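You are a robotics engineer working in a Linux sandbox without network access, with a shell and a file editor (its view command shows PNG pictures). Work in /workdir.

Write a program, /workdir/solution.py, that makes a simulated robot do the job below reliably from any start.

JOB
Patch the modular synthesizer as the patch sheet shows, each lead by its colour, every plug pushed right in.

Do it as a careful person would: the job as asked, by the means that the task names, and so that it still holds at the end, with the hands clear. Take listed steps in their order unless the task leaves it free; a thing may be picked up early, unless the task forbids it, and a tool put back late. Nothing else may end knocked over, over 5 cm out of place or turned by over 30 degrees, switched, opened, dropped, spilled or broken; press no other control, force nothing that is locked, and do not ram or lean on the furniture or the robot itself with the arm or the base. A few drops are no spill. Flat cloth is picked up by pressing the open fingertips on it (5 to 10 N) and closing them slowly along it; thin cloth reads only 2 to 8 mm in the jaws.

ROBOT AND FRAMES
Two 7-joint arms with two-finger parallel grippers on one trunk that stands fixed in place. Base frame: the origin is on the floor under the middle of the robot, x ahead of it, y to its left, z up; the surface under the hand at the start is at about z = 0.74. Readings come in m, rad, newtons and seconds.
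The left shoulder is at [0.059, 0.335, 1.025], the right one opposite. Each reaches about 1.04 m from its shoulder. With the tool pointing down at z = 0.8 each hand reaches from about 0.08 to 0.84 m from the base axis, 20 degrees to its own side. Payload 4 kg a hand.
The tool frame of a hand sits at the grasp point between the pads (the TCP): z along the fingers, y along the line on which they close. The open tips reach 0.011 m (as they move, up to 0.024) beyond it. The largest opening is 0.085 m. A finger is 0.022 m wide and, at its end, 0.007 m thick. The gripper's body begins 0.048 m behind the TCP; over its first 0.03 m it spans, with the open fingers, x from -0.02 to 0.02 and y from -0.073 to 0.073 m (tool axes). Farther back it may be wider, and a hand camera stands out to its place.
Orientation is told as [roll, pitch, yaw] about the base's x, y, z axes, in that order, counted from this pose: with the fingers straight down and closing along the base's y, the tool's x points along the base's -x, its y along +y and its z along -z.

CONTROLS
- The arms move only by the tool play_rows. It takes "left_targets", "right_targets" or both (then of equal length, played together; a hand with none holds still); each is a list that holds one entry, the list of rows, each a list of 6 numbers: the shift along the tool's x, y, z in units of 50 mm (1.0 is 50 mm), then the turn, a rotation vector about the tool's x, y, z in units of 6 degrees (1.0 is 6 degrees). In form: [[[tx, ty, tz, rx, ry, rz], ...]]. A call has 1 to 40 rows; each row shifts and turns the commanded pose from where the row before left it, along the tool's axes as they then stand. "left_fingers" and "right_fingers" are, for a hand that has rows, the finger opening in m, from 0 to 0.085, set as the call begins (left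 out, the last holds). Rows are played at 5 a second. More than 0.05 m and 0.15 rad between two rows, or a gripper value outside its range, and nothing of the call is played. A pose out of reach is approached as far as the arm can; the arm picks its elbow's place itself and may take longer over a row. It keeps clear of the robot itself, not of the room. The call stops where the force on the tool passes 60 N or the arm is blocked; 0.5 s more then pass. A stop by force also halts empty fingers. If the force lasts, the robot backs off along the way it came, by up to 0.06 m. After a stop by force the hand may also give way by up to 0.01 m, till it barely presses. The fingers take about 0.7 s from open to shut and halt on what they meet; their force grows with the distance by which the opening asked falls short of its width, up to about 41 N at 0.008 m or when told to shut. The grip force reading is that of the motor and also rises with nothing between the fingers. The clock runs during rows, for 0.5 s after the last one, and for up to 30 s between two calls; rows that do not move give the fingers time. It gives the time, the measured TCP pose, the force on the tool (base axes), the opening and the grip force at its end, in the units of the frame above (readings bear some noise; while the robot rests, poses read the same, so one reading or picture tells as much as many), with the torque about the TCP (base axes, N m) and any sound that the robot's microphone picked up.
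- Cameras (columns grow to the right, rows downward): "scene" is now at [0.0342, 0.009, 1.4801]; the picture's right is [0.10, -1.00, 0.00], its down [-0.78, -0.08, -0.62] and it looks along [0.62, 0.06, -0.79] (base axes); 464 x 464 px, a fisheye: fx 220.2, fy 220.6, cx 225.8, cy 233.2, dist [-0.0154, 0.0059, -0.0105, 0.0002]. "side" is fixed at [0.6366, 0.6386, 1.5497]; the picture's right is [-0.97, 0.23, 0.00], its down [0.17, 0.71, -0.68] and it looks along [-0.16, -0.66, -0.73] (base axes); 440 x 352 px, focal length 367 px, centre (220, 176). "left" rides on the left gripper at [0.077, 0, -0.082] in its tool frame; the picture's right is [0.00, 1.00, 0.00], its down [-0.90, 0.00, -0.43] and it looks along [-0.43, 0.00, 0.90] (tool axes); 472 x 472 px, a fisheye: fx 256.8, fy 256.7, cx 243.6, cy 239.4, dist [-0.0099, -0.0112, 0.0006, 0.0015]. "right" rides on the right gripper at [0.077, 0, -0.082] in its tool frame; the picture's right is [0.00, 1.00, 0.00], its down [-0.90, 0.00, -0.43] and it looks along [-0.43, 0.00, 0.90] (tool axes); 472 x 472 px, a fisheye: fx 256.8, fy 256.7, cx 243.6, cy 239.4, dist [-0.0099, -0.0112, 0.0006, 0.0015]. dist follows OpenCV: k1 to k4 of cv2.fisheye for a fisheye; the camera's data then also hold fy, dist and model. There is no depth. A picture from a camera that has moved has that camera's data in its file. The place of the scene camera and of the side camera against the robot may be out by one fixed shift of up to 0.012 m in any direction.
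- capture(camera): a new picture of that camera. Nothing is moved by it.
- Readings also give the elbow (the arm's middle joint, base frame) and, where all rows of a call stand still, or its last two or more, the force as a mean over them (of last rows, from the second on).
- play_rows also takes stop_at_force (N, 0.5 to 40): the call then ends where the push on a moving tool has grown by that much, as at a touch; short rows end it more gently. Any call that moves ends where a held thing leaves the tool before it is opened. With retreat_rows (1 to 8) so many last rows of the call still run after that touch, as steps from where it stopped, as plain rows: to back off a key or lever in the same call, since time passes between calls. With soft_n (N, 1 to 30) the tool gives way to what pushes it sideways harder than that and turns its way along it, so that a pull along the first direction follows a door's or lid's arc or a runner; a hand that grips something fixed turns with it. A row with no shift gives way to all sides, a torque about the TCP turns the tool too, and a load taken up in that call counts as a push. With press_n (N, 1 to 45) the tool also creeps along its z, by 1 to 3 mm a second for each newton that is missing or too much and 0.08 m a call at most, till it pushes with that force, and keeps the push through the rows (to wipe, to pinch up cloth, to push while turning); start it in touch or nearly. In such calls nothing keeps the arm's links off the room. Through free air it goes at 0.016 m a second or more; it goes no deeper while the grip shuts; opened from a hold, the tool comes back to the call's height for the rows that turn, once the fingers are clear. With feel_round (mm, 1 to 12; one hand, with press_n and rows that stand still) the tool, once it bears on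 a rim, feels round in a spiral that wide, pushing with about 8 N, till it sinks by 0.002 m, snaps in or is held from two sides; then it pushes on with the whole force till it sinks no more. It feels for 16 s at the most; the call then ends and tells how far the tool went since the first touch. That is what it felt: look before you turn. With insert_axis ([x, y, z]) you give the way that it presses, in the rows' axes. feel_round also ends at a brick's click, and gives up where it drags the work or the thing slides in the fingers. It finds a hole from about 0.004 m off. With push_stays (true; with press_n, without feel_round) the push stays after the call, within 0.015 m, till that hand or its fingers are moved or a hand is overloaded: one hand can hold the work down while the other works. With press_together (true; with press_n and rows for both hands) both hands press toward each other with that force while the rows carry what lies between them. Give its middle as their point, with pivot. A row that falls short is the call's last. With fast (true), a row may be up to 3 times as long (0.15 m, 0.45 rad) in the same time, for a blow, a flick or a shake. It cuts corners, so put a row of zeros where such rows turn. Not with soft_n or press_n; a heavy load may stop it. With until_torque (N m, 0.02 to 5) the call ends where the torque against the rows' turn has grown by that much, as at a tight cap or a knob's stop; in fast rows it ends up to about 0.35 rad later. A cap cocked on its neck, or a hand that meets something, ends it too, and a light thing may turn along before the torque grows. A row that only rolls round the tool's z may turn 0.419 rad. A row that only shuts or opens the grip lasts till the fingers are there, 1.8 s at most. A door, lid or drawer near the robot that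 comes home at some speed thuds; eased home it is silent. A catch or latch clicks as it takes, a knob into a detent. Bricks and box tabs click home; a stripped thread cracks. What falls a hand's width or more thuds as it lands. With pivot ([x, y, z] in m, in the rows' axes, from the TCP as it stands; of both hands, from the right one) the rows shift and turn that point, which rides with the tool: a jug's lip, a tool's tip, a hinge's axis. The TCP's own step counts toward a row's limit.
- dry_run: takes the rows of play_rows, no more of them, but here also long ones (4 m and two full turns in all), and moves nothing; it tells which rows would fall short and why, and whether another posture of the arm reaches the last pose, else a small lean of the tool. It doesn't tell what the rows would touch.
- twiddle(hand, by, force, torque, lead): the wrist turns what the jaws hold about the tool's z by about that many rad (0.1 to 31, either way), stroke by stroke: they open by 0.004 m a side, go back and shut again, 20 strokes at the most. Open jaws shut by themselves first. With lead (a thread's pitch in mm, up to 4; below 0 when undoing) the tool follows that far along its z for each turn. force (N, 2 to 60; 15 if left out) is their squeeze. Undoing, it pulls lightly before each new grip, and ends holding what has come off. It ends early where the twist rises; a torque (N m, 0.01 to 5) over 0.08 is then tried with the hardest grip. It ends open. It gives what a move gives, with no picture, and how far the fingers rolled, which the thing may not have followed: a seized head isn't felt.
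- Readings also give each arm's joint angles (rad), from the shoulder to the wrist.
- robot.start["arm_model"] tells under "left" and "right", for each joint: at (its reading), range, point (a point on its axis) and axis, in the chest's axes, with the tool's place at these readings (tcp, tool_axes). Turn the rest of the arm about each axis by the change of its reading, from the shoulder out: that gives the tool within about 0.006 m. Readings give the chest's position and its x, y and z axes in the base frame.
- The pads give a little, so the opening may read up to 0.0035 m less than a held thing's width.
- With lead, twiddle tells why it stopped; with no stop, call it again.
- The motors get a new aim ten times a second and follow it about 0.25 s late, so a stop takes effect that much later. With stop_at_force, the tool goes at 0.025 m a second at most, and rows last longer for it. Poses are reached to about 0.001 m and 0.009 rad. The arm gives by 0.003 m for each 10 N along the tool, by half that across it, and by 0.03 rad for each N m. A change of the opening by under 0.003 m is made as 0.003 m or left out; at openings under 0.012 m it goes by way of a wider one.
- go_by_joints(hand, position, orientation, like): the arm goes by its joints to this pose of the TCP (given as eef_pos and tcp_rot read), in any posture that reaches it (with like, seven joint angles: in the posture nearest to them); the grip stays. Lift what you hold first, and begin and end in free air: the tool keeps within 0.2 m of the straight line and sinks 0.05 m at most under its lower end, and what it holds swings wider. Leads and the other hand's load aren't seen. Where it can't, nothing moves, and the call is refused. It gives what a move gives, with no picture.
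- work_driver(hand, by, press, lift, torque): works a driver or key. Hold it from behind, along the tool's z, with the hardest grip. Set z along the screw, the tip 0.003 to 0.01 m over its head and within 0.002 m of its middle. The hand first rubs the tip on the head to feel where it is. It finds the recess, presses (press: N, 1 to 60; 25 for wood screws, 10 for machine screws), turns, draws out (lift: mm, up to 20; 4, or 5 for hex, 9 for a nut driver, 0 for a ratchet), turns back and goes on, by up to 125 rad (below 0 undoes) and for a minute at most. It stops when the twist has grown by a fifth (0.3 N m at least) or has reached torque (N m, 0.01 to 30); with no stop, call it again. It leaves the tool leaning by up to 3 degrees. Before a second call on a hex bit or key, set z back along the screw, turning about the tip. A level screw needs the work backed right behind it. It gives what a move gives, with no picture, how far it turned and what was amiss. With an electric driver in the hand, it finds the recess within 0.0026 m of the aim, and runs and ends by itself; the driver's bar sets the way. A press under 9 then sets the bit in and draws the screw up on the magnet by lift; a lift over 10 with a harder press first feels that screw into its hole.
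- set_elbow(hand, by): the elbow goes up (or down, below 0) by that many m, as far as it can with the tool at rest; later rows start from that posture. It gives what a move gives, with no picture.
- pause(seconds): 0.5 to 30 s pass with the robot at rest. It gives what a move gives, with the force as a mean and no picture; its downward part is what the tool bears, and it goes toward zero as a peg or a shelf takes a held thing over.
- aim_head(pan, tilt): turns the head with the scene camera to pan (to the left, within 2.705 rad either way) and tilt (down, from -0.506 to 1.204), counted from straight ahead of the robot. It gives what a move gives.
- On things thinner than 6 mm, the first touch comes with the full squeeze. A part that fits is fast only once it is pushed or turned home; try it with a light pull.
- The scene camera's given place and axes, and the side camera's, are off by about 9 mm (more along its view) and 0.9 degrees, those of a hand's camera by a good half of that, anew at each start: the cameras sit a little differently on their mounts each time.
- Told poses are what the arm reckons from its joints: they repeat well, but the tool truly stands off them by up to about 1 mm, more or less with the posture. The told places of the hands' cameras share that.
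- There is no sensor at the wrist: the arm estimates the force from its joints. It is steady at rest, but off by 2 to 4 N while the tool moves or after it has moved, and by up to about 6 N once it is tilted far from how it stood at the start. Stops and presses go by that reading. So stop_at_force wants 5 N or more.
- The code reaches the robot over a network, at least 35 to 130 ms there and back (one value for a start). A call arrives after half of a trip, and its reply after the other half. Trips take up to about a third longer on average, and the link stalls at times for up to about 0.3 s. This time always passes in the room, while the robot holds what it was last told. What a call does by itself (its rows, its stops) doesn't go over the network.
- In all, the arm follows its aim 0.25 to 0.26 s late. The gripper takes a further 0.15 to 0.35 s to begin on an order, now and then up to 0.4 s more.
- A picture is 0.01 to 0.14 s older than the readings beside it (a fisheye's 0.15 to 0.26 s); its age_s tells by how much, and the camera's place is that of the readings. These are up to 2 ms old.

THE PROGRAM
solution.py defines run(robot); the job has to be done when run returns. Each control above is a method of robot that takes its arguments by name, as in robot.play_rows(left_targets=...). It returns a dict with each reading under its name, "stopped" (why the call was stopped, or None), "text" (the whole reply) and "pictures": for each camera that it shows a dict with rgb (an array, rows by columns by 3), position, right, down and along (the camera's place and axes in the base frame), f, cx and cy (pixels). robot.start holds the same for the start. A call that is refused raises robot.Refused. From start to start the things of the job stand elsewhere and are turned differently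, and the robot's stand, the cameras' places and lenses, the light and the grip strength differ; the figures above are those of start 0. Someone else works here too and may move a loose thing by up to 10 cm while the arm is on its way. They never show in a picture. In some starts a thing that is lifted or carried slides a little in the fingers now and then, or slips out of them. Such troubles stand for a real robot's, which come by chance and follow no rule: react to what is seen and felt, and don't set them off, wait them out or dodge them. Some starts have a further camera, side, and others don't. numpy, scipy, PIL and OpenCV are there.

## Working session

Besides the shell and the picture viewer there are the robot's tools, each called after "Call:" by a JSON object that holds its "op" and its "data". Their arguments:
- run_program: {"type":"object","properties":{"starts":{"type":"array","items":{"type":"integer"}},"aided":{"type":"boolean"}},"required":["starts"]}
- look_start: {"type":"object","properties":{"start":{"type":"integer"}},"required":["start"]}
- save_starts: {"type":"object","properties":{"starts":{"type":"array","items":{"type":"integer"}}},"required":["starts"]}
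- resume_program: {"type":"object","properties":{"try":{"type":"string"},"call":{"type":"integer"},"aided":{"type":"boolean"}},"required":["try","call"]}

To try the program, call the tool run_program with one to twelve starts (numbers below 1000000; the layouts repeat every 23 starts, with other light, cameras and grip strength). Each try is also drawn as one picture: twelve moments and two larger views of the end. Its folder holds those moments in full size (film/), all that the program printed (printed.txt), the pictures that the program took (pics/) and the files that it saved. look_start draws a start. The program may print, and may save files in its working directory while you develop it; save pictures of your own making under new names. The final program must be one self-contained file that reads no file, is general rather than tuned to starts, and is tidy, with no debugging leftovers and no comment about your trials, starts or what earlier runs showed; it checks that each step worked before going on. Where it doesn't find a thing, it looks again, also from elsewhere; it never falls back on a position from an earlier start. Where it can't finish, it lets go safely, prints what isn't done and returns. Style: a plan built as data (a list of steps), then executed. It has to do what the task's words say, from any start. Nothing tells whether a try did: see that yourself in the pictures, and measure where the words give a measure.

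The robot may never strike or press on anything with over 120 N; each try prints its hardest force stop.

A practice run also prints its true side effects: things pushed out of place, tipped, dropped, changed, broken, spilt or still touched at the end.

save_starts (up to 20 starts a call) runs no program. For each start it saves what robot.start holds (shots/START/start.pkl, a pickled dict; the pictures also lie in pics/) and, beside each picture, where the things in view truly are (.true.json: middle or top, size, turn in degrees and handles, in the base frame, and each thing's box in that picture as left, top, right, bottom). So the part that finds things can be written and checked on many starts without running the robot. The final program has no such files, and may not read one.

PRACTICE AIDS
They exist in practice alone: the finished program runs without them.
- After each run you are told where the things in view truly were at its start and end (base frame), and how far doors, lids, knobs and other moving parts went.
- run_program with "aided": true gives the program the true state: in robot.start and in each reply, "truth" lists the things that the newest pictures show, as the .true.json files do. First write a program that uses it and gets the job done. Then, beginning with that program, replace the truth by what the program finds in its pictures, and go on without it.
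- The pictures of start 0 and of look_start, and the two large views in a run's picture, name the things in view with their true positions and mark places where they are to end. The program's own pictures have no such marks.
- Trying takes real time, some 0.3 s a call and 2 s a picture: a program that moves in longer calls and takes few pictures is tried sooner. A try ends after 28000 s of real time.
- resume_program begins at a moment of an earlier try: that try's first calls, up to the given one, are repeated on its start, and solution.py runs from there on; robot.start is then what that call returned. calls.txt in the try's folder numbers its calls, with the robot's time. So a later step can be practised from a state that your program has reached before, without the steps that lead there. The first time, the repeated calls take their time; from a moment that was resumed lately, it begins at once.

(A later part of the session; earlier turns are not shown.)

```bash
cd /workdir && ls && wc -l src/*.py && cat mk.sh && cat src/a_head.py
```

```text
base.py
body.py
dev.py
ed.py
exp1.py
geo.py
held.py
homes.pkl
homes.py
kin.py
land.py
lg.py
mk.sh
mont.py
pics
runs
shots
solution.py
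src
start0
sv.py
t1.py
t10.py
t11.py
t12.py
t13.py
t14.py
t15.py
t16.py
t17.py
t18.py
t2.py
t3.py
t4.py
t5.py
t6.py
t7.py
t8.py
t9.py
up.py
v
  176 src/a_head.py
   90 src/b_panel.py
   32 src/c_sheet.py
  240 src/d_plugs.py
  223 src/e_hand.py
  163 src/f_plan.py
  400 src/g_job.py
   73 src/z_debug.py
 1397 total
#!/bin/sh
# mk.sh [final]
cd /workdir; if [ "$1" = final ]; then cat src/[a-y]_*.py > solution.py; else cat src/[a-z]_*.py > solution.py; fi; python -c "import solution" && wc -l solution.py
"""Patch a modular synthesizer as its patch sheet shows."""
from collections import Counter
from dataclasses import dataclass
from functools import cache
from itertools import combinations, permutations, product

import cv2
import numpy as np
from scipy.optimize import least_squares
from scipy.spatial.transform import Rotation

HANDS = ("left", "right")
COLOURS = ("red", "yellow", "blue", "green", "orange", "white")

# Lengths are in m and angles in degrees.  The bench frame has its origin on the
# table under the middle jack, x into the panel, y to the left and z up.
TABLE_Z = 0.74
JACK_PITCH, JACK_Z, JACK_NUT = 0.030, 0.108, 0.0015
PANEL_FACES = "LLDDDLBBLLDDDLL"     # face behind each jack: light, dark or blue
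JACKS = len(PANEL_FACES)
PANEL_HALF, PANEL_TOP, CASE_DEPTH = 0.235, 0.140, 0.08
SHEET_FOOT, SHEET_UP = np.array([0.09, 0.0, 0.15]), np.array([0.362, 0.0, 0.932])

# A plug, from the middle of its square body: the body's front, the pin's tip and the end of the tail.
PLUG_HALF, BODY_HALF, PIN_TIP, TAIL = 0.006, 0.013, 0.028, 0.023
CABLE = 0.002                       # the radius of a lead's cable

# The leads' colours as log ratios of red and of blue to green.
TINTS = {"red": (1.35, -0.1), "yellow": (0.2, -1.45), "blue": (-0.55, 0.6),
         "green": (-0.9, -0.68), "orange": (0.78, -1.2)}
WHITE_TINT = (0.03, -0.14)
HUES = {"orange": 0.38, "yellow": 0.8}          # green between blue (0) and red (1), which a highlight leaves as it is
GROUND_TINTS = ((0.28, -0.33), (-0.05, 0.1))    # the table and the dark faces

FINGER_TIP = 0.0235                 # how far the nearly shut fingers reach past the TCP
PAD_MARK = np.array([0.011, 0.0, -0.0145])     # where the camera sees the shut pads begin, in the tool frame
SHOULDER, WRIST, REACH = np.array([0.059, 0.335, 1.025]), 0.309, 0.705
REST_JOINTS = np.array([-0.52, 0.32, -0.7, 1.57, -2.89, -1.13, -0.2])
GRASP_OPENING = 0.025
GIVE = 0.0004                       # how far the arm gives for each newton that it pushes
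HOVER_Z, CARRY_Z = 0.168, 0.14      # the TCP and a carried plug clear the patched leads at these heights
HANG_X, HANG_Z = 0.075, 0.39        # a plug held this high lets the other hang free, so far behind it
DETOUR_X = -0.16                    # held this far back, the hanging plug passes behind the patched leads
TAP_FORCE, PUSH_FORCE = 17, 22      # in N
# Where the pin is tried, in mm to the left and up from where the jack should be.
TAPS = ((0, 0), (0, -3), (0, 3), (0, -6), (0, 6), (2.5, -1.5), (-2.5, -1.5), (2.5, 1.5), (-2.5, 1.5))
ATTEMPTS, ROUNDS = 10, 3            # for one step, and for the whole plan
PATIENCE = 3                        # failures with a second plug before its lead is laid down anew


# ---------------------------------------------------------------- geometry

def turn(axis, degrees):
    return Rotation.from_euler(axis, degrees, degrees=True).as_matrix()


FINGERS_DOWN = np.diag([-1.0, 1.0, -1.0])


def tool_axes(tilt, yaw=0.0):
    """Tool axes with the fingers leaning forward by tilt and heading along yaw."""
    return turn("z", yaw) @ turn("y", -tilt) @ FINGERS_DOWN


def heading(yaw):
    return turn("z", yaw)[:, 0]


def yaw_of(vector):
    return np.degrees(np.arctan2(vector[1], vector[0]))


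def pitch_of(pose):
    return -np.degrees(np.arcsin(np.clip(pose.R[2, 0], -1, 1)))


def unit(vectors):
    return vectors / (np.linalg.norm(vectors, axis=-1, keepdims=True) + 1e-12)


def jack_y(jack):
    return ((JACKS - 1) / 2 - jack) * JACK_PITCH


def jack_place(jack):
    return np.array([0.0, jack_y(jack), JACK_Z])


@dataclass
class Pose:
    p: np.ndarray
    R: np.ndarray

    def __matmul__(self, other):
        return Pose(self.p + self.R @ other.p, self.R @ other.R)

    def __call__(self, points):
        return np.asarray(points) @ self.R.T + self.p

    def inverse(self):
        return Pose(-self.R.T @ self.p, self.R.T)

    def shifted(self, by):
        return Pose(self.p + np.asarray(by, float), self.R)


def pose_from(values):
    """Pose from a shift and a rotation vector."""
    return Pose(np.array(values[:3], float), Rotation.from_rotvec(values[3:6]).as_matrix())


def bench_pose(x, y, z, yaw):
    return Pose(np.array([x, y, z], float), turn("z", yaw))


@dataclass
class View:
    """A picture with its lens and its camera's pose (axes: right, down, along)."""
    rgb: np.ndarray
    lens: dict
    pose: Pose

    @classmethod
    def of(cls, picture):
        u, _, vt = np.linalg.svd(np.array([picture[k] for k in ("right", "down", "along")], float).T)
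        lens = {"f": np.array([picture["f"], picture.get("fy", picture["f"])]),
                "c": np.array([picture["cx"], picture["cy"]]), "dist": picture.get("dist")}
        return cls(np.asarray(picture["rgb"], np.float32), lens,
                   Pose(np.array(picture["position"], float), u @ vt))

    def placed(self, pose):
        return View(self.rgb, self.lens, pose)

    def _stretch(self, angle):
        return np.polyval([*self.lens["dist"][::-1], 1.0], angle * angle)

    def project(self, points):
        q = (np.asarray(points) - self.pose.p) @ self.pose.R
        if self.lens["dist"] is None:
            scale = 1 / np.maximum(q[..., 2], 1e-6)
        else:
            radius = np.hypot(q[..., 0], q[..., 1]) + 1e-12
            angle = np.arctan2(radius, q[..., 2])
            scale = angle * self._stretch(np.minimum(angle, 1.3)) / radius
        return q[..., :2] * scale[..., None] * self.lens["f"] + self.lens["c"]

    def rays(self, pixels):
        xy = (np.asarray(pixels, float) - self.lens["c"]) / self.lens["f"]
        radius = np.linalg.norm(xy, axis=-1, keepdims=True) + 1e-12
        angle = np.arctan(radius)
        if self.lens["dist"] is not None:
            for _ in range(6):
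                angle = radius / self._stretch(np.minimum(angle, 1.3))
        return np.concatenate([xy / radius * np.sin(angle), np.cos(angle)], -1) @ self.pose.R.T

    def at_height(self, pixels, z):
        rays = self.rays(pixels)
        return self.pose.p + rays * ((z - self.pose.p[2]) / np.minimum(rays[..., 2:], -1e-6))

    def sample(self, points, image=None):
        """The picture's values at a two-dimensional array of points."""
        pixels = self.project(points).astype(np.float32)
        return cv2.remap(self.rgb if image is None else image, pixels[..., 0], pixels[..., 1], cv2.INTER_LINEAR)


def patch_of_points(middle, right, down, half_width, half_height, step):
    """A grid of points in a plane, laid out like a picture."""
    nu, nv = round(half_width / step), round(half_height / step)
    u, v = np.meshgrid(np.arange(-nu, nu + 1) * step, np.arange(-nv, nv + 1) * step)
    return np.asarray(middle) + u[..., None] * np.asarray(right) + v[..., None] * np.asarray(down)


def correlation(samples, pattern):
    samples, pattern = samples - samples.mean(-1, keepdims=True), pattern - pattern.mean()
    return samples @ pattern / (np.linalg.norm(samples, axis=-1) * np.linalg.norm(pattern) + 1e-6)
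```

```bash
cd /workdir && cat src/b_panel.py src/c_sheet.py
```

```text
# ---------------------------------------------------------------- finding the panel

def find_panel(view):
    """The bench's rough pose from the panel's light, dark and blue faces, and a score up to 1."""
    red, green, blue = np.moveaxis(cv2.GaussianBlur(view.rgb, (0, 0), 0.8) + 8, -1, 0)
    blueness = np.log(blue / red)
    count, _, stats, middles = cv2.connectedComponentsWithStats(
        ((blueness > 0.45) & (blue > 35) & (blue > green)).astype(np.uint8))
    blobs = sorted(range(1, count), key=lambda k: -stats[k, cv2.CC_STAT_AREA])[:8]
    faces = np.repeat(list(PANEL_FACES), 6)
    marks = np.array([[0, jack_y(j) + dy, z] for j in range(JACKS)
                      for dy in (-0.009, 0.009) for z in (0.025, 0.070, 0.120)])
    blue_middle = marks[faces == "B"].mean(0)

    def best_of(xs, ys, yaws, anchor):
        found = []
        for yaw in yaws:
            places = np.array([[x, y, TABLE_Z] for x in xs for y in ys]) - turn("z", yaw) @ anchor
            points = places[:, None] + marks @ turn("z", yaw).T
            score = (0.7 * correlation(view.sample(points, np.log(red)), 1.0 * (faces == "L"))
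                     + 0.3 * correlation(view.sample(points, blueness), 1.0 * (faces == "B")))
            found.append((score.max(), *places[score.argmax(), :2], yaw))
        return max(found)

    best, wide, fine = (0.0, 0.7, 0.0, 0.0), np.arange(-0.04, 0.041, 0.008), np.arange(-0.016, 0.017, 0.002)
    for k in blobs:
        x, y, _ = view.at_height(middles[k], TABLE_Z + blue_middle[2])
        if 0.35 < np.hypot(x, y) < 1.2:
            best = max(best, best_of(x + wide, y + wide, np.arange(-75, 76, 3.0), blue_middle * [1, 1, 0]))
    score, x, y, yaw = best_of(best[1] + fine, best[2] + fine, best[3] + np.arange(-4, 4.1, 0.5), np.zeros(3))
    return bench_pose(x, y, TABLE_Z, yaw), score


def spot_jacks(view, reach, least=0.85):
    """The pixel of each jack seen within reach of where the view (in the bench frame) expects it."""
    step, size = 0.0004, 20
    radius = np.hypot(*np.mgrid[-size:size + 1, -size:size + 1]) * step
    red, found = np.ascontiguousarray(view.rgb[..., 0]), {}
    for jack, face in enumerate(PANEL_FACES):
        sight = jack_place(jack) - view.pose.p
        if sight[0] < 0.45 * np.linalg.norm(sight):
            continue
        look = np.select([radius < 0.002, radius < 0.0055], [0.1, 0.6], 1.0 if face == "L" else 0.2)
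        blur = max(1.5, 0.8 * np.linalg.norm(sight) / view.lens["f"][0] / step)
        half = reach + size * step
        points = patch_of_points(jack_place(jack), (0, -1, 0), (0, 0, -1), half, half, step)
        match = cv2.matchTemplate(view.sample(points, red), cv2.GaussianBlur(look.astype(np.float32), (0, 0), blur),
                                  cv2.TM_CCOEFF_NORMED)
        row, col = np.unravel_index(match.argmax(), match.shape)
        if match[row, col] > least and 0 < min(row, col) and max(row, col) < len(match) - 1:
            down, right = ((a - c) / (2 * (a - 2 * b + c)) for a, b, c in
                           (match[row - 1:row + 2, col], match[row, col - 1:col + 2]))
            found[jack] = view.project(points[row + size, col + size] - np.array([0, right, down]) * step)
    return found


def spot_pads(view):
    """The pixel of the mark at the root of the shut pads, in a view in the tool frame."""
    step = 0.0002
    y, z = np.moveaxis(patch_of_points((0, 0.009), (1, 0), (0, -1), 0.009, 0.013, step), -1, 0)
    look = cv2.GaussianBlur(((np.abs(y) > 0.0005) & (np.abs(y) < 0.0055) & (z > 0)).astype(np.float32), (0, 0), 2)
    points = patch_of_points(PAD_MARK + [0, 0, 0.009], (0, 1, 0), (0, 0, -1), 0.019, 0.025, step)
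    match = cv2.matchTemplate(view.sample(points).min(-1), look, cv2.TM_CCOEFF_NORMED)
    row, col = np.unravel_index(match.argmax(), match.shape)
    if match[row, col] < 0.75:
        return None
    return view.project(points[row + len(look) // 2, col + look.shape[1] // 2] - [0, 0, 0.009])


def calibrate(views, pads, bench, mount):
    """Fit the bench's pose and the camera's seat on its mount to the jacks in views (base frame) and the pads."""
    def unpack(x):
        return bench_pose(*x[:3] / 1000, x[3]), pose_from([*x[4:7] / 1000, *np.radians(x[7:])])

    def misses(x, seen):
        bench, mount = unpack(x)
        return np.concatenate([view.placed(view.pose @ mount).project(bench(jack_place(jack))) - pixel
                               for view, jacks in zip(views, seen) for jack, pixel in jacks.items()]
                              + [x[4:7] / 15, x[7:] / 2] + [[(x[2] - 1000 * TABLE_Z) / 2]] * 12
                              + [(pads.placed(pads.pose @ mount).project(PAD_MARK) - mark) / 2] * 30)

    mark = spot_pads(pads)
    x = np.r_[1000 * bench.p, yaw_of(bench.R[:, 0]), 1000 * mount.p, Rotation.from_matrix(mount.R).as_rotvec(True)]
    for reach in (0.012, 0.006, 0.003):
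        seen = [spot_jacks(view.placed(bench.inverse() @ view.pose @ mount), reach) for view in views]
        fit = least_squares(misses, x, args=(seen,), loss="cauchy", f_scale=reach * 150)
        x = fit.x
        bench, mount = unpack(x)
    return bench, mount, [len(jacks) for jacks in seen], np.median(np.abs(fit.fun))


# ---------------------------------------------------------------- reading the sheet

def read_sheet(view):
    """The two jacks of each colour, from the arcs of the sheet's diagram; None if they don't pair up."""
    step, down = 0.0005, -SHEET_UP
    flat = view.sample(patch_of_points(SHEET_FOOT + 0.045 * SHEET_UP, (0, -1, 0), down, 0.29, 0.05, step))
    rows, cols = np.mgrid[-16:17, -16:17]
    dot = cv2.GaussianBlur((np.hypot(rows, cols) > 10).astype(np.float32), (0, 0), 2.5)
    match = cv2.GaussianBlur(cv2.matchTemplate(np.ascontiguousarray(flat.min(-1)), dot, cv2.TM_CCOEFF_NORMED), (0, 0), 1.5)
    best, counts = (0.0,), np.arange(JACKS) - (JACKS - 1) / 2
    middles = np.mgrid[20:len(match) - 20, 470:match.shape[1] - 470].reshape(2, -1, 1)
    for pitch in np.arange(0.028, 0.032, 0.0001) / step:
        for slope in np.arange(-1.0, 1.1, 0.25):
            rows, cols = middles + np.round([counts * slope, counts * pitch]).astype(int)[:, None]
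            score = match[rows, cols].mean(1)
            best = max(best, (score.max(), *rows[score.argmax()] + 16, *cols[score.argmax()] + 16))
    if best[0] < 0.45:
        return None
    ends = {}
    for jack, (row, col) in enumerate(np.reshape(best[1:], (2, JACKS)).T.astype(int)):
        paper = np.median(flat[row - 34:row - 22, col - 28:col + 29].reshape(-1, 3), 0)
        above = flat[row - 16:row - 8, col - 2:col + 3].mean((0, 1)) / paper
        within = flat[row - 6:row - 1, col - 2:col + 3].mean() / paper.mean()
        tint = chroma(150 * above)
        if np.linalg.norm(tint) > 0.3:
            ends.setdefault(max(TINTS, key=lambda c: unit(TINTS[c]) @ tint), []).append(jack)
        elif within > 0.55:
            ends.setdefault("white", []).append(jack)
    return ends if set(ends) == set(COLOURS) and all(len(e) == 2 for e in ends.values()) else None
```

```bash
cd /workdir && cat src/d_plugs.py src/e_hand.py
```

```text
# ---------------------------------------------------------------- finding plugs

def chroma(rgb):
    """Log ratios of red and of blue to green."""
    logs = np.log(np.asarray(rgb) + 4)
    return logs[..., [0, 2]] - logs[..., 1:2]


def ramp(values, zero, one):
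    return np.clip((values - zero) / (one - zero), 0, 1).astype(np.float32)


def colour_maps(rgb):
    """For each lead, how surely each pixel has its colour (0 to 1)."""
    smooth = cv2.GaussianBlur(rgb, (0, 0), 0.6)
    red, green, blue = np.moveaxis(smooth, -1, 0)
    tint, maps = chroma(smooth), {}
    lit = ramp(smooth.max(-1), 12, 22)
    warmth = np.maximum(red - blue, 1)
    vivid = ramp(warmth / (cv2.medianBlur(warmth.astype(np.uint8), 61) + 6), 1.4, 1.8) * ramp(warmth, 40, 60)
    for colour, pure in TINTS.items():
        ground = np.array([0.0, 0.05]) if colour == "blue" else np.array([0.18, -0.25])
        way, away = np.subtract(pure, ground), tint - ground
        along = away @ way / (way @ way)
        aside = np.abs(away @ [way[1], -way[0]]) / (way @ way) / np.maximum(along, 0.01)
        wide = 0.3 if colour in HUES else 0.55
        maps[colour] = ramp(along, 0.22, 0.62) * ramp(aside, wide + 0.08, wide - 0.08) * lit
        if colour in HUES:
            glint = vivid * ramp(along, 0.2, 0.28) * ramp(np.abs((green - blue) / warmth - HUES[colour]), 0.17, 0.12)
            maps[colour] = np.maximum(maps[colour], glint)
    around = np.maximum(cv2.medianBlur(blue.astype(np.uint8), 61), cv2.morphologyEx(blue, cv2.MORPH_OPEN, np.ones((27, 27)))) + 4
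    maps["white"] = (ramp(np.log((blue + 4) / around), 0.3, 0.75)
                     * ramp(np.linalg.norm(tint - WHITE_TINT, axis=-1), 0.30, 0.18))
    return maps


@dataclass
class Sight:
    """A view in the bench frame, with the leads' colours and the pixels that tell anything."""
    view: View
    maps: dict
    clear: np.ndarray

    def evidence(self, colour):
        """The colour's map, and the weight of each pixel: other leads may hide this one."""
        others = np.max([m for c, m in self.maps.items() if c != colour], 0)
        return self.maps[colour], self.clear * (1 - cv2.dilate(others, np.ones((2, 2))) * (1 - self.maps[colour]))


def corners(*spans):
    return np.array([[x, y, z] for x in spans[0] for y in spans[1] for z in spans[2]], float)


def rod(*rings):
    """Points round a rod along x, given as (x, radius) pairs."""
    return np.array([[x, r * np.cos(a), r * np.sin(a)] for x, r in rings for a in np.arange(8) * np.pi / 4])


def bevelled(half, bevel):
    return np.vstack([corners(*[(-h, h) for h in np.array(half) - bevel * (1 - np.eye(3)[k])]) for k in range(3)])


PLUG_PARTS = (bevelled((BODY_HALF, PLUG_HALF, PLUG_HALF), 0.0013),
              rod((-BODY_HALF, 0.0037), (-TAIL, 0.0028)), rod((-TAIL, 0.0018), (-TAIL - 0.007, 0.0018)))
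PIN = rod((BODY_HALF + 0.002, 0.0018), (PIN_TIP, 0.0018))


def plug_pose(place, yaw, pitch=0.0, roll=0.0):
    """A plug's frame: the middle of its body, with x along the pin; pitch is nose down."""
    return Pose(np.array(place, float), Rotation.from_euler("xyz", [roll, pitch, yaw], degrees=True).as_matrix())


def outside_plug(view, pose, pixels, parts=PLUG_PARTS):
    """How far each pixel lies outside the outline of a plug, in pixels."""
    distances = []
    for part in parts:
        points = view.project(pose(part))
        hull = points[cv2.convexHull(points.astype(np.float32), returnPoints=False)[:, 0]]
        normals = unit((np.roll(hull, -1, 0) - hull) @ [[0, -1], [1, 0]])
        distances.append((pixels @ normals.T - (hull * normals).sum(1)).max(1))
    return np.min(distances, 0)


def fit_outline(sights, colour, pose_of, start, prior):
    """Fit a plug's outline to its colour in the sights.  Gives the values fitted and each sight's overlap."""
    x = np.array([*start, 0.0])         # the last value is how far the colour bleeds, in pixels
    for softness, margin in ((1.0, 0.007), (0.4, 0.004)):
        windows = []
        for sight in sights:
            seen, weight = sight.evidence(colour)
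            outline = sight.view.project(pose_of(x)(np.vstack([*PLUG_PARTS, PIN])))
            reach = margin * sight.view.lens["f"][0] / np.linalg.norm(pose_of(x).p - sight.view.pose.p)
            low = np.clip(outline.min(0) - reach, 0, np.array(seen.shape[::-1]) - 2).astype(int)
            high = np.clip(outline.max(0) + reach, low + 1, np.array(seen.shape[::-1]) - 1).astype(int)
            pixels = np.mgrid[low[0]:high[0] + 1, low[1]:high[1] + 1].reshape(2, -1).T
            pixels = pixels[outside_plug(sight.view, pose_of(x), pixels, (*PLUG_PARTS, PIN)) < reach]
            if colour == "white":
                pixels = pixels[outside_plug(sight.view, pose_of(x), pixels, (PIN,)) > 1]
            windows.append((sight.view, pixels, seen[pixels[:, 1], pixels[:, 0]], weight[pixels[:, 1], pixels[:, 0]]))

        def drawn(x):
            pose = pose_of(x)
            return [0.5 - 0.5 * np.tanh((outside_plug(view, pose, pixels) - x[-1]) / (2 * softness))
                    for view, pixels, _, _ in windows]

        def misses(x):
            return np.concatenate([(d - seen) * weight for d, (_, _, seen, weight) in zip(drawn(x), windows)]
                                  + [prior(x), 3 * x[-1:]])

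        x = least_squares(misses, x, xtol=1e-4, ftol=1e-3, max_nfev=15, x_scale="jac").x
    overlaps = [np.minimum(d, seen) @ weight / (np.maximum(d, seen) @ weight + 1e-6) if d @ weight > 0.5 * d.sum() > 0
                else np.nan for d, (_, _, seen, weight) in zip(drawn(x), windows)]
    return x, np.array(overlaps)


# Probes for a quick comparison: along the plug, across it (both in mm), and whether its colour is due there.
PROBES = np.array([(s, t, 1) for s in (-10, -5, 0, 5, 10) for t in (-3.5, 3.5)]
                  + [(s, 0, 1.5) for s in (-16, -20, -24, -28, -32)]
                  + [(s, t, -1) for s in (-10, 0, 10) for t in (-10, 10)]
                  + [(s, t, -0.7) for s in (-24, -30) for t in (-7, 7)] + [(s, 0, -1.5) for s in (21, 25, 29)])


def quick_scores(sights, colour, places, axes):
    """How well plugs at these places, with their pins along these axes, agree with the sights."""
    total = 0.0
    for sight in sights:
        seen, weight = sight.evidence(colour)
        across = unit(np.cross(places - sight.view.pose.p, axes))
        points = places[:, None] + (axes[:, None] * PROBES[:, :1] + across[:, None] * PROBES[:, 1:2]) / 1000
        total = total + sight.view.sample(points, cv2.GaussianBlur((seen - 0.35) * weight, (0, 0), 0.8)) @ PROBES[:, 2]
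    return total / len(sights) / PROBES[:, 2].clip(0).sum()


@dataclass
class Plug:
    pose: Pose
    overlap: float          # how well its outline fits what is seen, from 0 to 1
    crowded: bool = False   # whether a cable lies right beside it


def thick_spots(sight, colour, near, radius):
    """Places on the table where the colour shows thicker than a cable."""
    points = patch_of_points([*near[:2], PLUG_HALF], (0, 1, 0), (1, 0, 0), radius, min(radius, 0.25), 0.001)
    seen, weight = (sight.view.sample(points, m) for m in sight.evidence(colour))
    fill = cv2.GaussianBlur(seen * weight, (0, 0), 4) / (cv2.GaussianBlur(weight, (0, 0), 4) + 0.1)
    spots = []
    while len(spots) < 6 and fill.max() > 0.45:
        row, col = np.unravel_index(fill.argmax(), fill.shape)
        spots.append(points[row, col])
        cv2.circle(fill, (int(col), int(row)), 16, 0, -1)
    return spots


def fit_plug(sights, colour, spot):
    """The plug that the first sight shows over this spot of the table; one sight alone takes it to lie flat."""
    eye, stereo = sights[0].view.pose.p, len(sights) > 1
    heights = np.arange(PLUG_HALF, 0.11, 0.004) if stereo else [PLUG_HALF]
    pitches = (0, -20, 20, -40, 40, 60, 80) if stereo else (0,)
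    guesses = np.array([[*(spot + (eye - spot) * (z - spot[2]) / (eye[2] - spot[2])), yaw, pitch]
                        for z in heights for pitch in pitches for yaw in range(-180, 180, 12)
                        if z >= PLUG_HALF + 0.02 * abs(np.sin(np.radians(pitch))) - 0.005])
    axes = Rotation.from_euler("zy", guesses[:, 3:5] * [-1, -1], degrees=True).as_matrix()[:, 0]
    scores = quick_scores(sights, colour, guesses[:, :3], axes) - 0.3 * guesses[:, 2]
    first = scores.argmax()
    second = np.where(axes @ axes[first] < 0, scores, -1).argmax()

    def pose_of(x):
        return plug_pose(x[:3] / 1000, *x[3:6])

    def prior(x):
        off = np.array([(x[2] - 1000 * PLUG_HALF) / 1.0, x[4] / 3, x[5] / 6])
        return np.sign(off) * np.sqrt(np.log1p(off * off)) if stereo else 10 * off

    found = []
    for k in (first, second):
        if scores[k] > scores[first] - 0.15:
            x, overlaps = fit_outline(sights, colour, pose_of, [*1000 * guesses[k, :3], *guesses[k, 3:], 0], prior)
            found.append(Plug(pose_of(x), np.nan_to_num(overlaps, nan=0.6).min() if np.isfinite(overlaps[0]) else 0.0))
    return max(found, key=lambda plug: plug.overlap)


def distinct(plugs, apart):
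    """The plugs that fit well enough, the best first, without those seen twice."""
    kept = []
    for plug in sorted(plugs, key=lambda plug: -plug.overlap):
        if plug.overlap > 0.58 and all(np.linalg.norm(plug.pose.p - other.pose.p) > apart for other in kept):
            kept.append(plug)
    return kept


def find_plugs(sights, colour, near=(-0.15, 0.0), radius=0.5):
    """The plugs of a colour round a place on the table, the best seen first."""
    plugs = []
    for first, sight in enumerate(sights):
        for spot in thick_spots(sight, colour, near, radius):
            if all(np.linalg.norm(sight.view.at_height(sight.view.project(plug.pose.p), PLUG_HALF) - spot) > 0.02
                   for plug in plugs if plug.overlap > 0.75):
                plugs.append(fit_plug(sights[first:] + sights[:first], colour, spot))
    return distinct(plugs, 0.011)


def settled(plug, sights):
    """The plug as it is to be gripped: on the table, and flat, if it is nearly so; with a note of cables beside it."""
    (x, y, z), yaw, pitch = plug.pose.p, yaw_of(plug.pose.R[:, 0]), pitch_of(plug.pose)
    pitch = 0.0 if z < 0.013 and -16 < pitch < 5 else pitch + 2
    resting = -(np.vstack([*PLUG_PARTS[:2], PIN]) @ turn("y", pitch)[2]).min()
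    zone = patch_of_points((-0.003, 0, 0), (0, 1, 0), (1, 0, 0), 0.021, 0.01, 0.001)
    zone = plug_pose([x, y, 0.002], yaw)(zone[:, np.abs(zone[0, :, 1]) > 0.0115])
    seen = np.min([sight.view.sample(zone, np.max(list(sight.maps.values()), 0)) for sight in sights], 0)
    return Plug(plug_pose([x, y, resting if z < resting + 0.007 else z - 0.002], yaw, pitch), plug.overlap, (seen > 0.5).sum() > 8)


def clear_stretches(sights, colour, near):
    """Where a lead's cable lies on the table with nothing beside or over it, as (quality from 0 to 1, pose along it)."""
    step, found = 0.0015, []
    points = patch_of_points((-0.15, near[1], CABLE), (0, 1, 0), (1, 0, 0), 0.25, 0.14, step)
    own = np.min([cv2.dilate(sight.view.sample(points, sight.maps[colour] * sight.clear), np.ones((3, 3))) for sight in sights], 0)
    busy = np.mean([sight.view.sample(points, np.max(list(sight.maps.values()), 0) * sight.clear) for sight in sights], 0)
    offsets = patch_of_points((0, 0), (0, 1), (1, 0), 0.027, 0.027, step)
    for yaw in range(-90, 90, 15):
        along, across = np.abs(np.moveaxis(offsets @ turn("z", yaw)[:2, :2], -1, 0))
        line, sides = (np.float32((along < 0.014) & part) for part in (across < 0.001, (0.0055 < across) & (across < 0.022)))
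        quality = cv2.filter2D(ramp(own, 0.1, 0.5), -1, line / line.sum()) - 5 * cv2.filter2D(busy, -1, sides / sides.sum())
        quality = cv2.GaussianBlur(quality, (0, 0), 1)
        peaks = (quality > 0.4) & (quality == cv2.dilate(quality, np.ones((7, 7))))
        found += [(value, plug_pose(place, yaw)) for value, place in zip(quality[peaks], points[peaks])]
    return found


# Rows of points across a plug, where its colour shows when it is held and when it is seated.
HELD_SPOTS = np.array([[(x, y, 0.002) for y in (-0.001, 0, 0.001)] for x in np.linspace(-0.028, -0.014, 8)])
SEATED_SPOTS = np.array([[(x, y, 0.002) for y in (-0.0015, 0, 0.0015)] for x in np.linspace(-0.028, 0.004, 16)])


def share_of(view, colour, rows):
    """The share of the rows of points in which a view shows a colour."""
    rgb, tints = view.sample(rows), np.array([*TINTS.values(), WHITE_TINT, *GROUND_TINTS])
    nearest = np.linalg.norm(chroma(rgb)[..., None, :] - tints, axis=-1).argmin(-1)
    return (nearest == COLOURS.index(colour)).any(1).mean()

# ---------------------------------------------------------------- the hand's shape and what it must not touch

def hand_boxes(opening):
    """Boxes round the gripper and the wrist in the tool frame, as spans along x, y and z."""
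    w, tip = opening / 2, FINGER_TIP - 0.0125 * (opening / 0.085) ** 2.5
    side = [((-0.011, 0.011), (w, w + 0.0075), (tip - 0.04, tip)),
            ((-0.011, 0.011), (w, w + 0.014), (tip - 0.04, tip - 0.005)),
            ((-0.02, 0.02), (w, w + 0.024), (tip - 0.05, tip - 0.036)),
            ((-0.02, 0.02), (0.0, 0.046 + 0.6 * w), (-0.05, tip - 0.048))]
    return np.array(side + [(x, (-y[1], -y[0]), z) for x, y, z in side] + [
        ((-0.022, 0.022), (-0.07, 0.07), (-0.1, -0.045)), ((-0.042, 0.042), (-0.042, 0.042), (-0.35, -0.08)),
        ((-0.06, 0.0), (-0.03, 0.03), (-0.127, -0.081)), ((0.04, 0.102), (-0.025, 0.025), (-0.122, -0.078)),
        ((0.0, 0.082), (-0.062, 0.062), (-0.192, -0.138))])


def fill_outline(mask, view, points, margin=2):
    hull = cv2.convexHull(np.round(view.project(points)).astype(np.int32))
    cv2.fillConvexPoly(mask, hull, 0)
    cv2.polylines(mask, [hull], True, 0, 2 * margin + 1)


def table_edges(tints, ys):
    """How far the table reaches to the right and to the left, from the tints of pixels at these values of y."""
    middle = tints[np.abs(ys) < PANEL_HALF + 0.1]
    wood = np.linalg.norm(tints - (np.median(middle, 0) if len(middle) else GROUND_TINTS[0]), axis=-1) < 0.16
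    strips = np.linspace(-0.6, 0.6, 121)
    (seen, _), (wooden, _) = np.histogram(ys, strips), np.histogram(ys[wood], strips)
    other = strips[:-1][(seen > 60) & (wooden < 0.25 * seen)]
    return other[other < -PANEL_HALF - 0.1].max(initial=-0.6) + 0.015, other[other > PANEL_HALF + 0.1].min(initial=0.6) - 0.005


def sight_of(view, tool, opening, jacks):
    """A hand camera's sight of the table.  The fingers, the case, the plugs in the jacks and the lens's rim tell nothing."""
    rows, cols = np.indices(view.rgb.shape[:2])
    pixels, maps = np.stack([cols, rows], -1), colour_maps(view.rgb)
    x, y, _ = np.moveaxis(view.at_height(pixels, PLUG_HALF), -1, 0)
    clear = (((x < 0) | (np.abs(y) > PANEL_HALF + 0.03)) & (x < 0.12) & (x > -0.42)
             & (np.linalg.norm((pixels - view.lens["c"]) / view.lens["f"], axis=-1) < 1.0)).astype(np.float32)
    for side in (-PANEL_HALF, PANEL_HALF):
        fill_outline(clear, view, corners((0, CASE_DEPTH), (0.8 * side, side), (0, PANEL_TOP)))
    for box in hand_boxes(opening)[:9]:
        fill_outline(clear, view, tool(corners(*box)))
    for jack in jacks:
        fill_outline(clear, view, seated_points([jack]))
    bare = (clear > 0) & (x > -0.25) & (np.max([maps[colour] for colour in TINTS], 0) < 0.3)
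    right, left = table_edges(chroma(view.rgb[bare]), y[bare])
    return Sight(view, maps, clear * (right < y) * (y < left))


def grid(*spans, step=0.01):
    return corners(*[np.linspace(low, high, 1 + int(np.ceil((high - low) / step))) for low, high in spans])


CASE_POINTS = np.vstack([
    grid((0, 0), (-PANEL_HALF, PANEL_HALF), (0, PANEL_TOP)),
    grid((-0.012, -0.012), (-0.22, 0.22), (0.018, 0.062)),                          # the knobs
    grid((0, CASE_DEPTH), (-PANEL_HALF, PANEL_HALF), (PANEL_TOP, PANEL_TOP)),
    *[grid((0, CASE_DEPTH), (side, side), (0, PANEL_TOP)) for side in (-PANEL_HALF, PANEL_HALF)],
    patch_of_points(SHEET_FOOT + 0.145 * SHEET_UP - [0.01, 0, 0], (0, 1, 0), SHEET_UP, 0.25, 0.15, 0.02).reshape(-1, 3)])


def seated_points(jacks):
    """Points on the skin of the plugs that sit in these jacks."""
    skin = corners((-0.002, -0.014, -0.026, -0.037), (-PLUG_HALF, PLUG_HALF), (-PLUG_HALF, PLUG_HALF))
    return np.vstack([np.zeros((0, 3))] + [jack_place(jack) + skin for jack in jacks])


def clearance(tool, opening, points):
    """The least distance between the hand and any of the points."""
    local = tool.inverse()(points)
    local = local[(np.abs(local[:, :2]).max(1) < 0.15) & (local[:, 2] < 0.07)][:, None]
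    boxes = hand_boxes(opening)
    gaps = np.maximum(np.maximum(boxes[..., 0] - local, local - boxes[..., 1]), 0)
    return np.linalg.norm(gaps, axis=-1).min(initial=0.04)


def lowest(tool, opening):
    """The height of the hand's lowest corner."""
    return tool.p[2] + (hand_boxes(opening) * tool.R[2][:, None]).min(-1).sum(-1).min()


# ---------------------------------------------------------------- driving an arm

class Trouble(Exception):
    """A step did not work out."""


class Hand:
    """One arm with its camera.  Poses are in the bench frame as this arm reckons it."""

    def __init__(self, rig, name, bench):
        self.rig, self.name, self.bench = rig, name, bench
        self.side = 1 if name == "left" else -1
        self.mount = pose_from(np.zeros(6))

    def reading(self, what):
        return self.rig.last[f"{self.name}_{what}"]

    @property
    def opening(self):
        return self.reading("gripper_width")

    @property
    def holds_plug(self):
        """Whether the jaws are as wide as a plug, across its faces or its edges."""
        return 0.0105 < self.opening < 0.0176

    @property
    def pose(self):
        axes = Rotation.from_euler("xyz", self.reading("tcp_rot")).as_matrix() @ FINGERS_DOWN
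        return self.bench.inverse() @ Pose(np.array(self.reading("eef_pos"), float), axes)

    @property
    def shoulder(self):
        return self.bench.inverse()(SHOULDER * [1, self.side, 1])

    def strain(self, pose):
        """How far the wrist would be too far from the shoulder (above 0) or too near it (below 0)."""
        x, y, rise = pose([0, 0, -WRIST]) - self.shoulder
        out = np.hypot(x, y)
        return out - np.clip(out, 0.25 + 0.17 * max(rise, 0), np.sqrt(max(REACH ** 2 - rise ** 2, 0)))

    def reaches(self, *poses):
        return not any(self.strain(pose) for pose in poses)

    def within_reach(self, pose):
        """The pose, shifted toward or away from the shoulder as far as need be."""
        return pose.shifted(-self.strain(pose) * unit((pose([0, 0, -WRIST]) - self.shoulder) * [1, 1, 0]))

    def go(self, *path, step=0.04, still=1, fingers=None, **options):
        """Move along straight lines through the poses, by step a row.  Gives the reply."""
        rows, at = [], self.pose
        for goal in path:
            spin = Rotation.from_matrix(at.R.T @ goal.R).as_rotvec()
            count = int(np.ceil(max(np.linalg.norm(goal.p - at.p) / step, np.linalg.norm(spin) / 0.13, 1)))
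            for k in range(count):
                axes = at.R @ Rotation.from_rotvec(spin * k / count).as_matrix()
                rows.append([*(goal.p - at.p) @ axes / count / 0.05, *np.degrees(spin) / count / 6])
            at = goal
        rows = np.array(rows + [[0] * 6] * still, float).tolist()
        if fingers is not None:
            options[f"{self.name}_fingers"] = fingers
        for first in range(0, len(rows), 40):
            reply = self.rig.call("play_rows", **{f"{self.name}_targets": [rows[first:first + 40]]}, **options)
            if reply["stopped"]:
                break
        return reply

    def travel(self, *path, **options):
        """Move through free air and make sure of arriving."""
        stopped = self.go(*path, **options)["stopped"]
        if not stopped and np.linalg.norm(self.pose.p - path[-1].p) > 0.005:
            stopped = self.go(path[-1], step=0.01)["stopped"]
        if stopped or np.linalg.norm(self.pose.p - path[-1].p) > 0.01:
            raise Trouble(f"the {self.name} hand did not get where it was sent: {stopped or 'out of reach'}")

    def settle(self, goal):
        """Take out what is left of the last move's error."""
        for _ in range(2):
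            miss = goal.inverse() @ self.pose
            if np.linalg.norm(miss.p) < 0.0006 and Rotation.from_matrix(miss.R).magnitude() < 0.008:
                break
            self.go(goal)

    def grip(self, opening):
        self.go(fingers=opening, still=4)

    def capture(self):
        return View.of(self.rig.call("capture", camera=self.name)["pictures"][self.name])

    def in_bench(self, view):
        return view.placed(self.bench.inverse() @ view.pose @ self.mount)

    def look(self, jacks=()):
        view = self.in_bench(self.capture())
        return sight_of(view, self.pose, self.opening, jacks)

    @property
    def cramped(self):
        """Whether the arm has drifted far from its resting posture."""
        angles = self.reading("joint angles")
        return abs(angles[2] - REST_JOINTS[2]) > 1.1 or abs(angles[4]) > 3.0

    def rest(self, by_joints=False):
        """Go aside, clear of the work.  By joints, the arm also takes the posture that lets it head to either side."""
        for swing in (25, 0, 50, -25):
            place = SHOULDER * [1, self.side, 1] + 0.47 * heading(swing * self.side) + [0, 0, 0.025]
            pose = self.bench.inverse() @ Pose(place, tool_axes(12, swing * self.side))
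            if np.linalg.norm(CASE_POINTS - pose.p, axis=1).min() < 0.25:
                continue
            if not by_joints:
                return self.travel(pose, still=0)
            try:
                return self.rig.call("go_by_joints", hand=self.name, position=place.tolist(),
                                     orientation=np.radians([0, -12, swing * self.side]).tolist(),
                                     like=(REST_JOINTS - np.radians(swing) * np.eye(7)[0]).tolist())
            except Trouble as trouble:
                print(trouble)
        raise Trouble(f"the {self.name} arm finds no way to its resting place")


class Rig:
    """The robot with its latest readings."""

    def __init__(self, robot):
        self.robot, self.last, self.sounds = robot, dict(robot.start), []

    def call(self, control, **arguments):
        try:
            reply = getattr(self.robot, control)(**arguments)
        except self.robot.Refused as refusal:
            raise Trouble(f"{control} was refused: {refusal}") from refusal
        self.last.update(reply)
        self.sounds.append(str(reply.get("heard")))
        return reply

    def heard(self, sound):
        return any(sound in heard for heard in self.sounds)

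    def forget(self, sound):
        self.sounds = [heard.replace(sound, "") for heard in self.sounds]
```

```bash
cd /workdir && cat src/f_plan.py
```

```text
# ---------------------------------------------------------------- choosing grasps

def tool_at(x, y, z, tilt, yaw=0.0):
    return Pose(np.array([x, y, z], float), tool_axes(tilt, yaw))


def grip_on_plug(lean):
    """The tool's pose in a plug's frame: leaning forward over it, the fingers just short of its front."""
    sin, cos = np.sin(np.radians(lean)), np.cos(np.radians(lean))
    return tool_at(BODY_HALF - 0.003 - FINGER_TIP * sin - 0.011 * cos, 0, FINGER_TIP * cos + 0.011 * sin - 0.005, lean)


def seat(jack):
    return plug_pose(jack_place(jack) - [BODY_HALF + JACK_NUT, 0, 0], 0.0)


def backed(tool, by):
    return tool.shifted(-by * tool.R[:, 2])


def raised(tool):
    """The tool drawn back along its fingers to the height where it is free to move."""
    return backed(tool, max(0.0, HOVER_Z - tool.p[2]) / max(-tool.R[2, 2], 0.5))


@dataclass
class Grasp:
    hand: Hand
    tool: Pose
    held: Pose      # the plug in the tool frame
    opening: float
    cost: float


def best_grasp(hand, plug, jack, obstacles, fussy=0):
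    """The best grasp of a plug that is free of the obstacles and can bring it to the jack, or None.

    The jaws may close askew, turning the plug their way.  Where a cable lies beside the plug, they stay above it."""
    yaw, pitch, best = yaw_of(plug.pose.R[:, 0]), pitch_of(plug.pose), None
    floor, ideal = (0.0045, 16) if plug.crowded else (0.001, 22)
    options = sorted((abs(lean - ideal) / 10 + abs(roll) / 6 + abs(skew) / 15 + (yaw + skew) ** 2 * (1 + 2 * fussy) / 6000,
                      lean, roll, skew)
                     for lean, roll, skew in product((10, 16, 22, 28, 34, 42, 50), (0, 12, -12, 24, -24), (0, 20, -20, 40, -40))
                     if abs(yaw + skew) < 100)
    for cost, lean, roll, skew in options:
        if best and best.cost < cost:
            break
        frame = plug_pose(plug.pose.p, yaw + skew, pitch, roll)
        tool, opening = frame @ grip_on_plug(lean), GRASP_OPENING + 2 * BODY_HALF * np.sin(np.radians(abs(skew)))
        short = max(0.0, floor - lowest(tool, 0.015))
        tool = tool.shifted([0, 0, short])
        held = tool.inverse() @ frame
        held.p[1] = 0
        if short > 0.0045 or tool.R[2, 2] > -0.6 or not hand.reaches(tool, raised(tool), raised(seat(jack) @ held.inverse())):
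            continue
        room = min(clearance(Pose(p, tool.R), opening, obstacles) for p in np.linspace(tool.p, raised(tool).p, 6))
        cost += 100 * max(0.0, 0.012 - room)
        if room > 0.004 and (best is None or cost < best.cost):
            best = Grasp(hand, tool, held, opening, cost)
    return best


# ---------------------------------------------------------------- planning
#
# A patched lead stands out from the panel as a stiff loop, and a plug that is lifted from under
# a loop may hook it.  So the leads go in such an order that none lies under a loop at its turn.
# Where no such order exists, one lead is begun early and finished late.

@dataclass
class Step:
    action: str             # "begin" seats a lead's first plug, "finish" its second; "inspect" checks them all
    colour: str = None
    meanwhile: tuple = ()   # the leads to be patched while this one is half done


@dataclass
class Way:
    """How a lead's first plug goes in, and where its second plug then lies."""
    cost: float
    plug: Plug
    jack: int
    landing: np.ndarray
    lift: bool              # whether the second plug is lifted and laid there, or just left to trail


def cover(place, spans):
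    """How much the cables that hang between these pairs of y are in the way of a place on the table."""
    return sum(ramp(max(min(span) - place[1], place[1] - max(span)), 0.055, 0.015) for span in spans) * ramp(place[0], -0.26, -0.2)


def serves(hand, place, jack):
    """Whether a hand can take a plug from a place on the table to a jack."""
    return any(hand.reaches(plug_pose([*place[:2], PLUG_HALF], 0.0) @ grip, raised(seat(jack) @ grip))
               for grip in (grip_on_plug(22), grip_on_plug(42)))


def dangles(hand, x, y):
    """Whether a hand can hold a lead so that its other plug hangs over a place on the table."""
    return abs(hand.strain(plug_pose([x + HANG_X, y, HANG_Z], 0.0) @ grip_on_plug(22))) < 0.03


class Planner:
    def __init__(self, patch, places, hands):
        self.patch, self.places, self.hands = patch, places, hands
        self.served = cache(lambda x, y, jack: any(serves(hand, (x, y), jack) for hand in hands))
        self.dangled = cache(lambda x, y: any(dangles(hand, x, y) for hand in hands))

    def spans(self, colours):
        return [[jack_y(jack) for jack in self.patch[colour]] for colour in colours]

    def ways(self, colour, plugs, before, meanwhile=()):
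        """The ways to begin a lead with one of its loose plugs, after the leads before; the best first."""
        loops, ways = self.spans(before), []
        waiting = [plug.pose.p for other in meanwhile for plug in self.places[other]]
        clutter = np.array([plug.pose([x, 0, 0])[:2] for other in set(self.patch) - {colour, *before}
                            for plug in self.places[other] for x in np.arange(0.02, -0.16, -0.02)] + [[1, 0]])
        for plug, (jack, last) in product(plugs, permutations(self.patch[colour])):
            y, options, lifting = jack_y(jack), [], 2.0 + bool(before)
            for trailing in (other.pose.p for other in plugs if other is not plug):
                off = trailing[1] - y
                crossed = (plug.pose.p[1] - trailing[1]) * off > 0
                cramped = ramp(trailing[0], -0.085, -0.045) * ramp(abs(trailing[1]), 0.30, 0.26)
                options.append(((trailing[0] + 0.01, y + np.clip(off, -0.21, 0.21)), False,
                                2 * crossed + 4 * cramped + 15 * max(0.0, abs(off) - 0.22) + 4 * ramp(abs(off), 0.11, 0.05)))
                lifting += 3 * cover(trailing, loops)
            for x, off in product((-0.1, -0.14), (0.08, -0.08, 0.11, -0.11, 0.14, -0.14)):
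                nearest = np.linalg.norm(clutter - [x, y + off], axis=1).min()
                options.append(((x, y + off), True, lifting + 2 * ramp(nearest, 0.045, 0.015) + 9 * (y + off > 0.33)
                                + 0.3 * (abs(off) < 0.1) + 0.2 * (x < -0.12) + 9 * (not self.dangled(x, y + off))))
            for landing, lift, cost in options:
                cost += (6 * cover(plug.pose.p, loops) + 8 * cover(landing, loops + self.spans(meanwhile))
                         + 1.5 * sum(cover(place, [(y, landing[1])]) for place in waiting)
                         + 0.4 * sum((end - y) * (end - landing[1]) < 0 for span in loops for end in span)
                         + 20 * (not self.served(*landing, last)) + 20 * (not self.served(*plug.pose.p[:2], jack)))
                ways.append(Way(float(cost), plug, jack, np.array([*landing, PLUG_HALF]), lift))
        return sorted(ways, key=lambda way: way.cost)

    def plan(self, done, begun):
        """The steps left to do."""
        @cache
        def effort(colour, before, meanwhile):
            if colour in begun:
                return 8 * sum(cover(plug.pose.p, self.spans(before)) for plug in self.places[colour]) + 99 * len(meanwhile)
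            ways = self.ways(colour, self.places[colour], before, meanwhile)
            return (ways[0].cost if ways else len(before)) + 0.2 * len(meanwhile)

        def steps(order, early, late):
            """The order's steps, with the lead at place late begun at place early."""
            begins = [(k if k != late else early - 0.5, Step("begin", colour, order[early:late] if k == late else ()))
                      for k, colour in enumerate(order) if colour not in begun]
            finishes = [(k + 0.1, Step("finish", colour)) for k, colour in enumerate(order)]
            return [step for _, step in sorted(begins + finishes, key=lambda pair: pair[0])]

        def total(order, early, late):
            return sum(effort(colour, frozenset((*done, *order[:early if k == late else k])),
                              frozenset(order[early:late] if k == late else ())) for k, colour in enumerate(order))

        left = [colour for colour in self.patch if colour not in done]
        best = min(((order, early, late) for order in permutations(left)
                    for early, late in ((0, 0), *combinations(range(len(left)), 2))), key=lambda choice: total(*choice))
        return steps(*best) + [Step("inspect")]
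```

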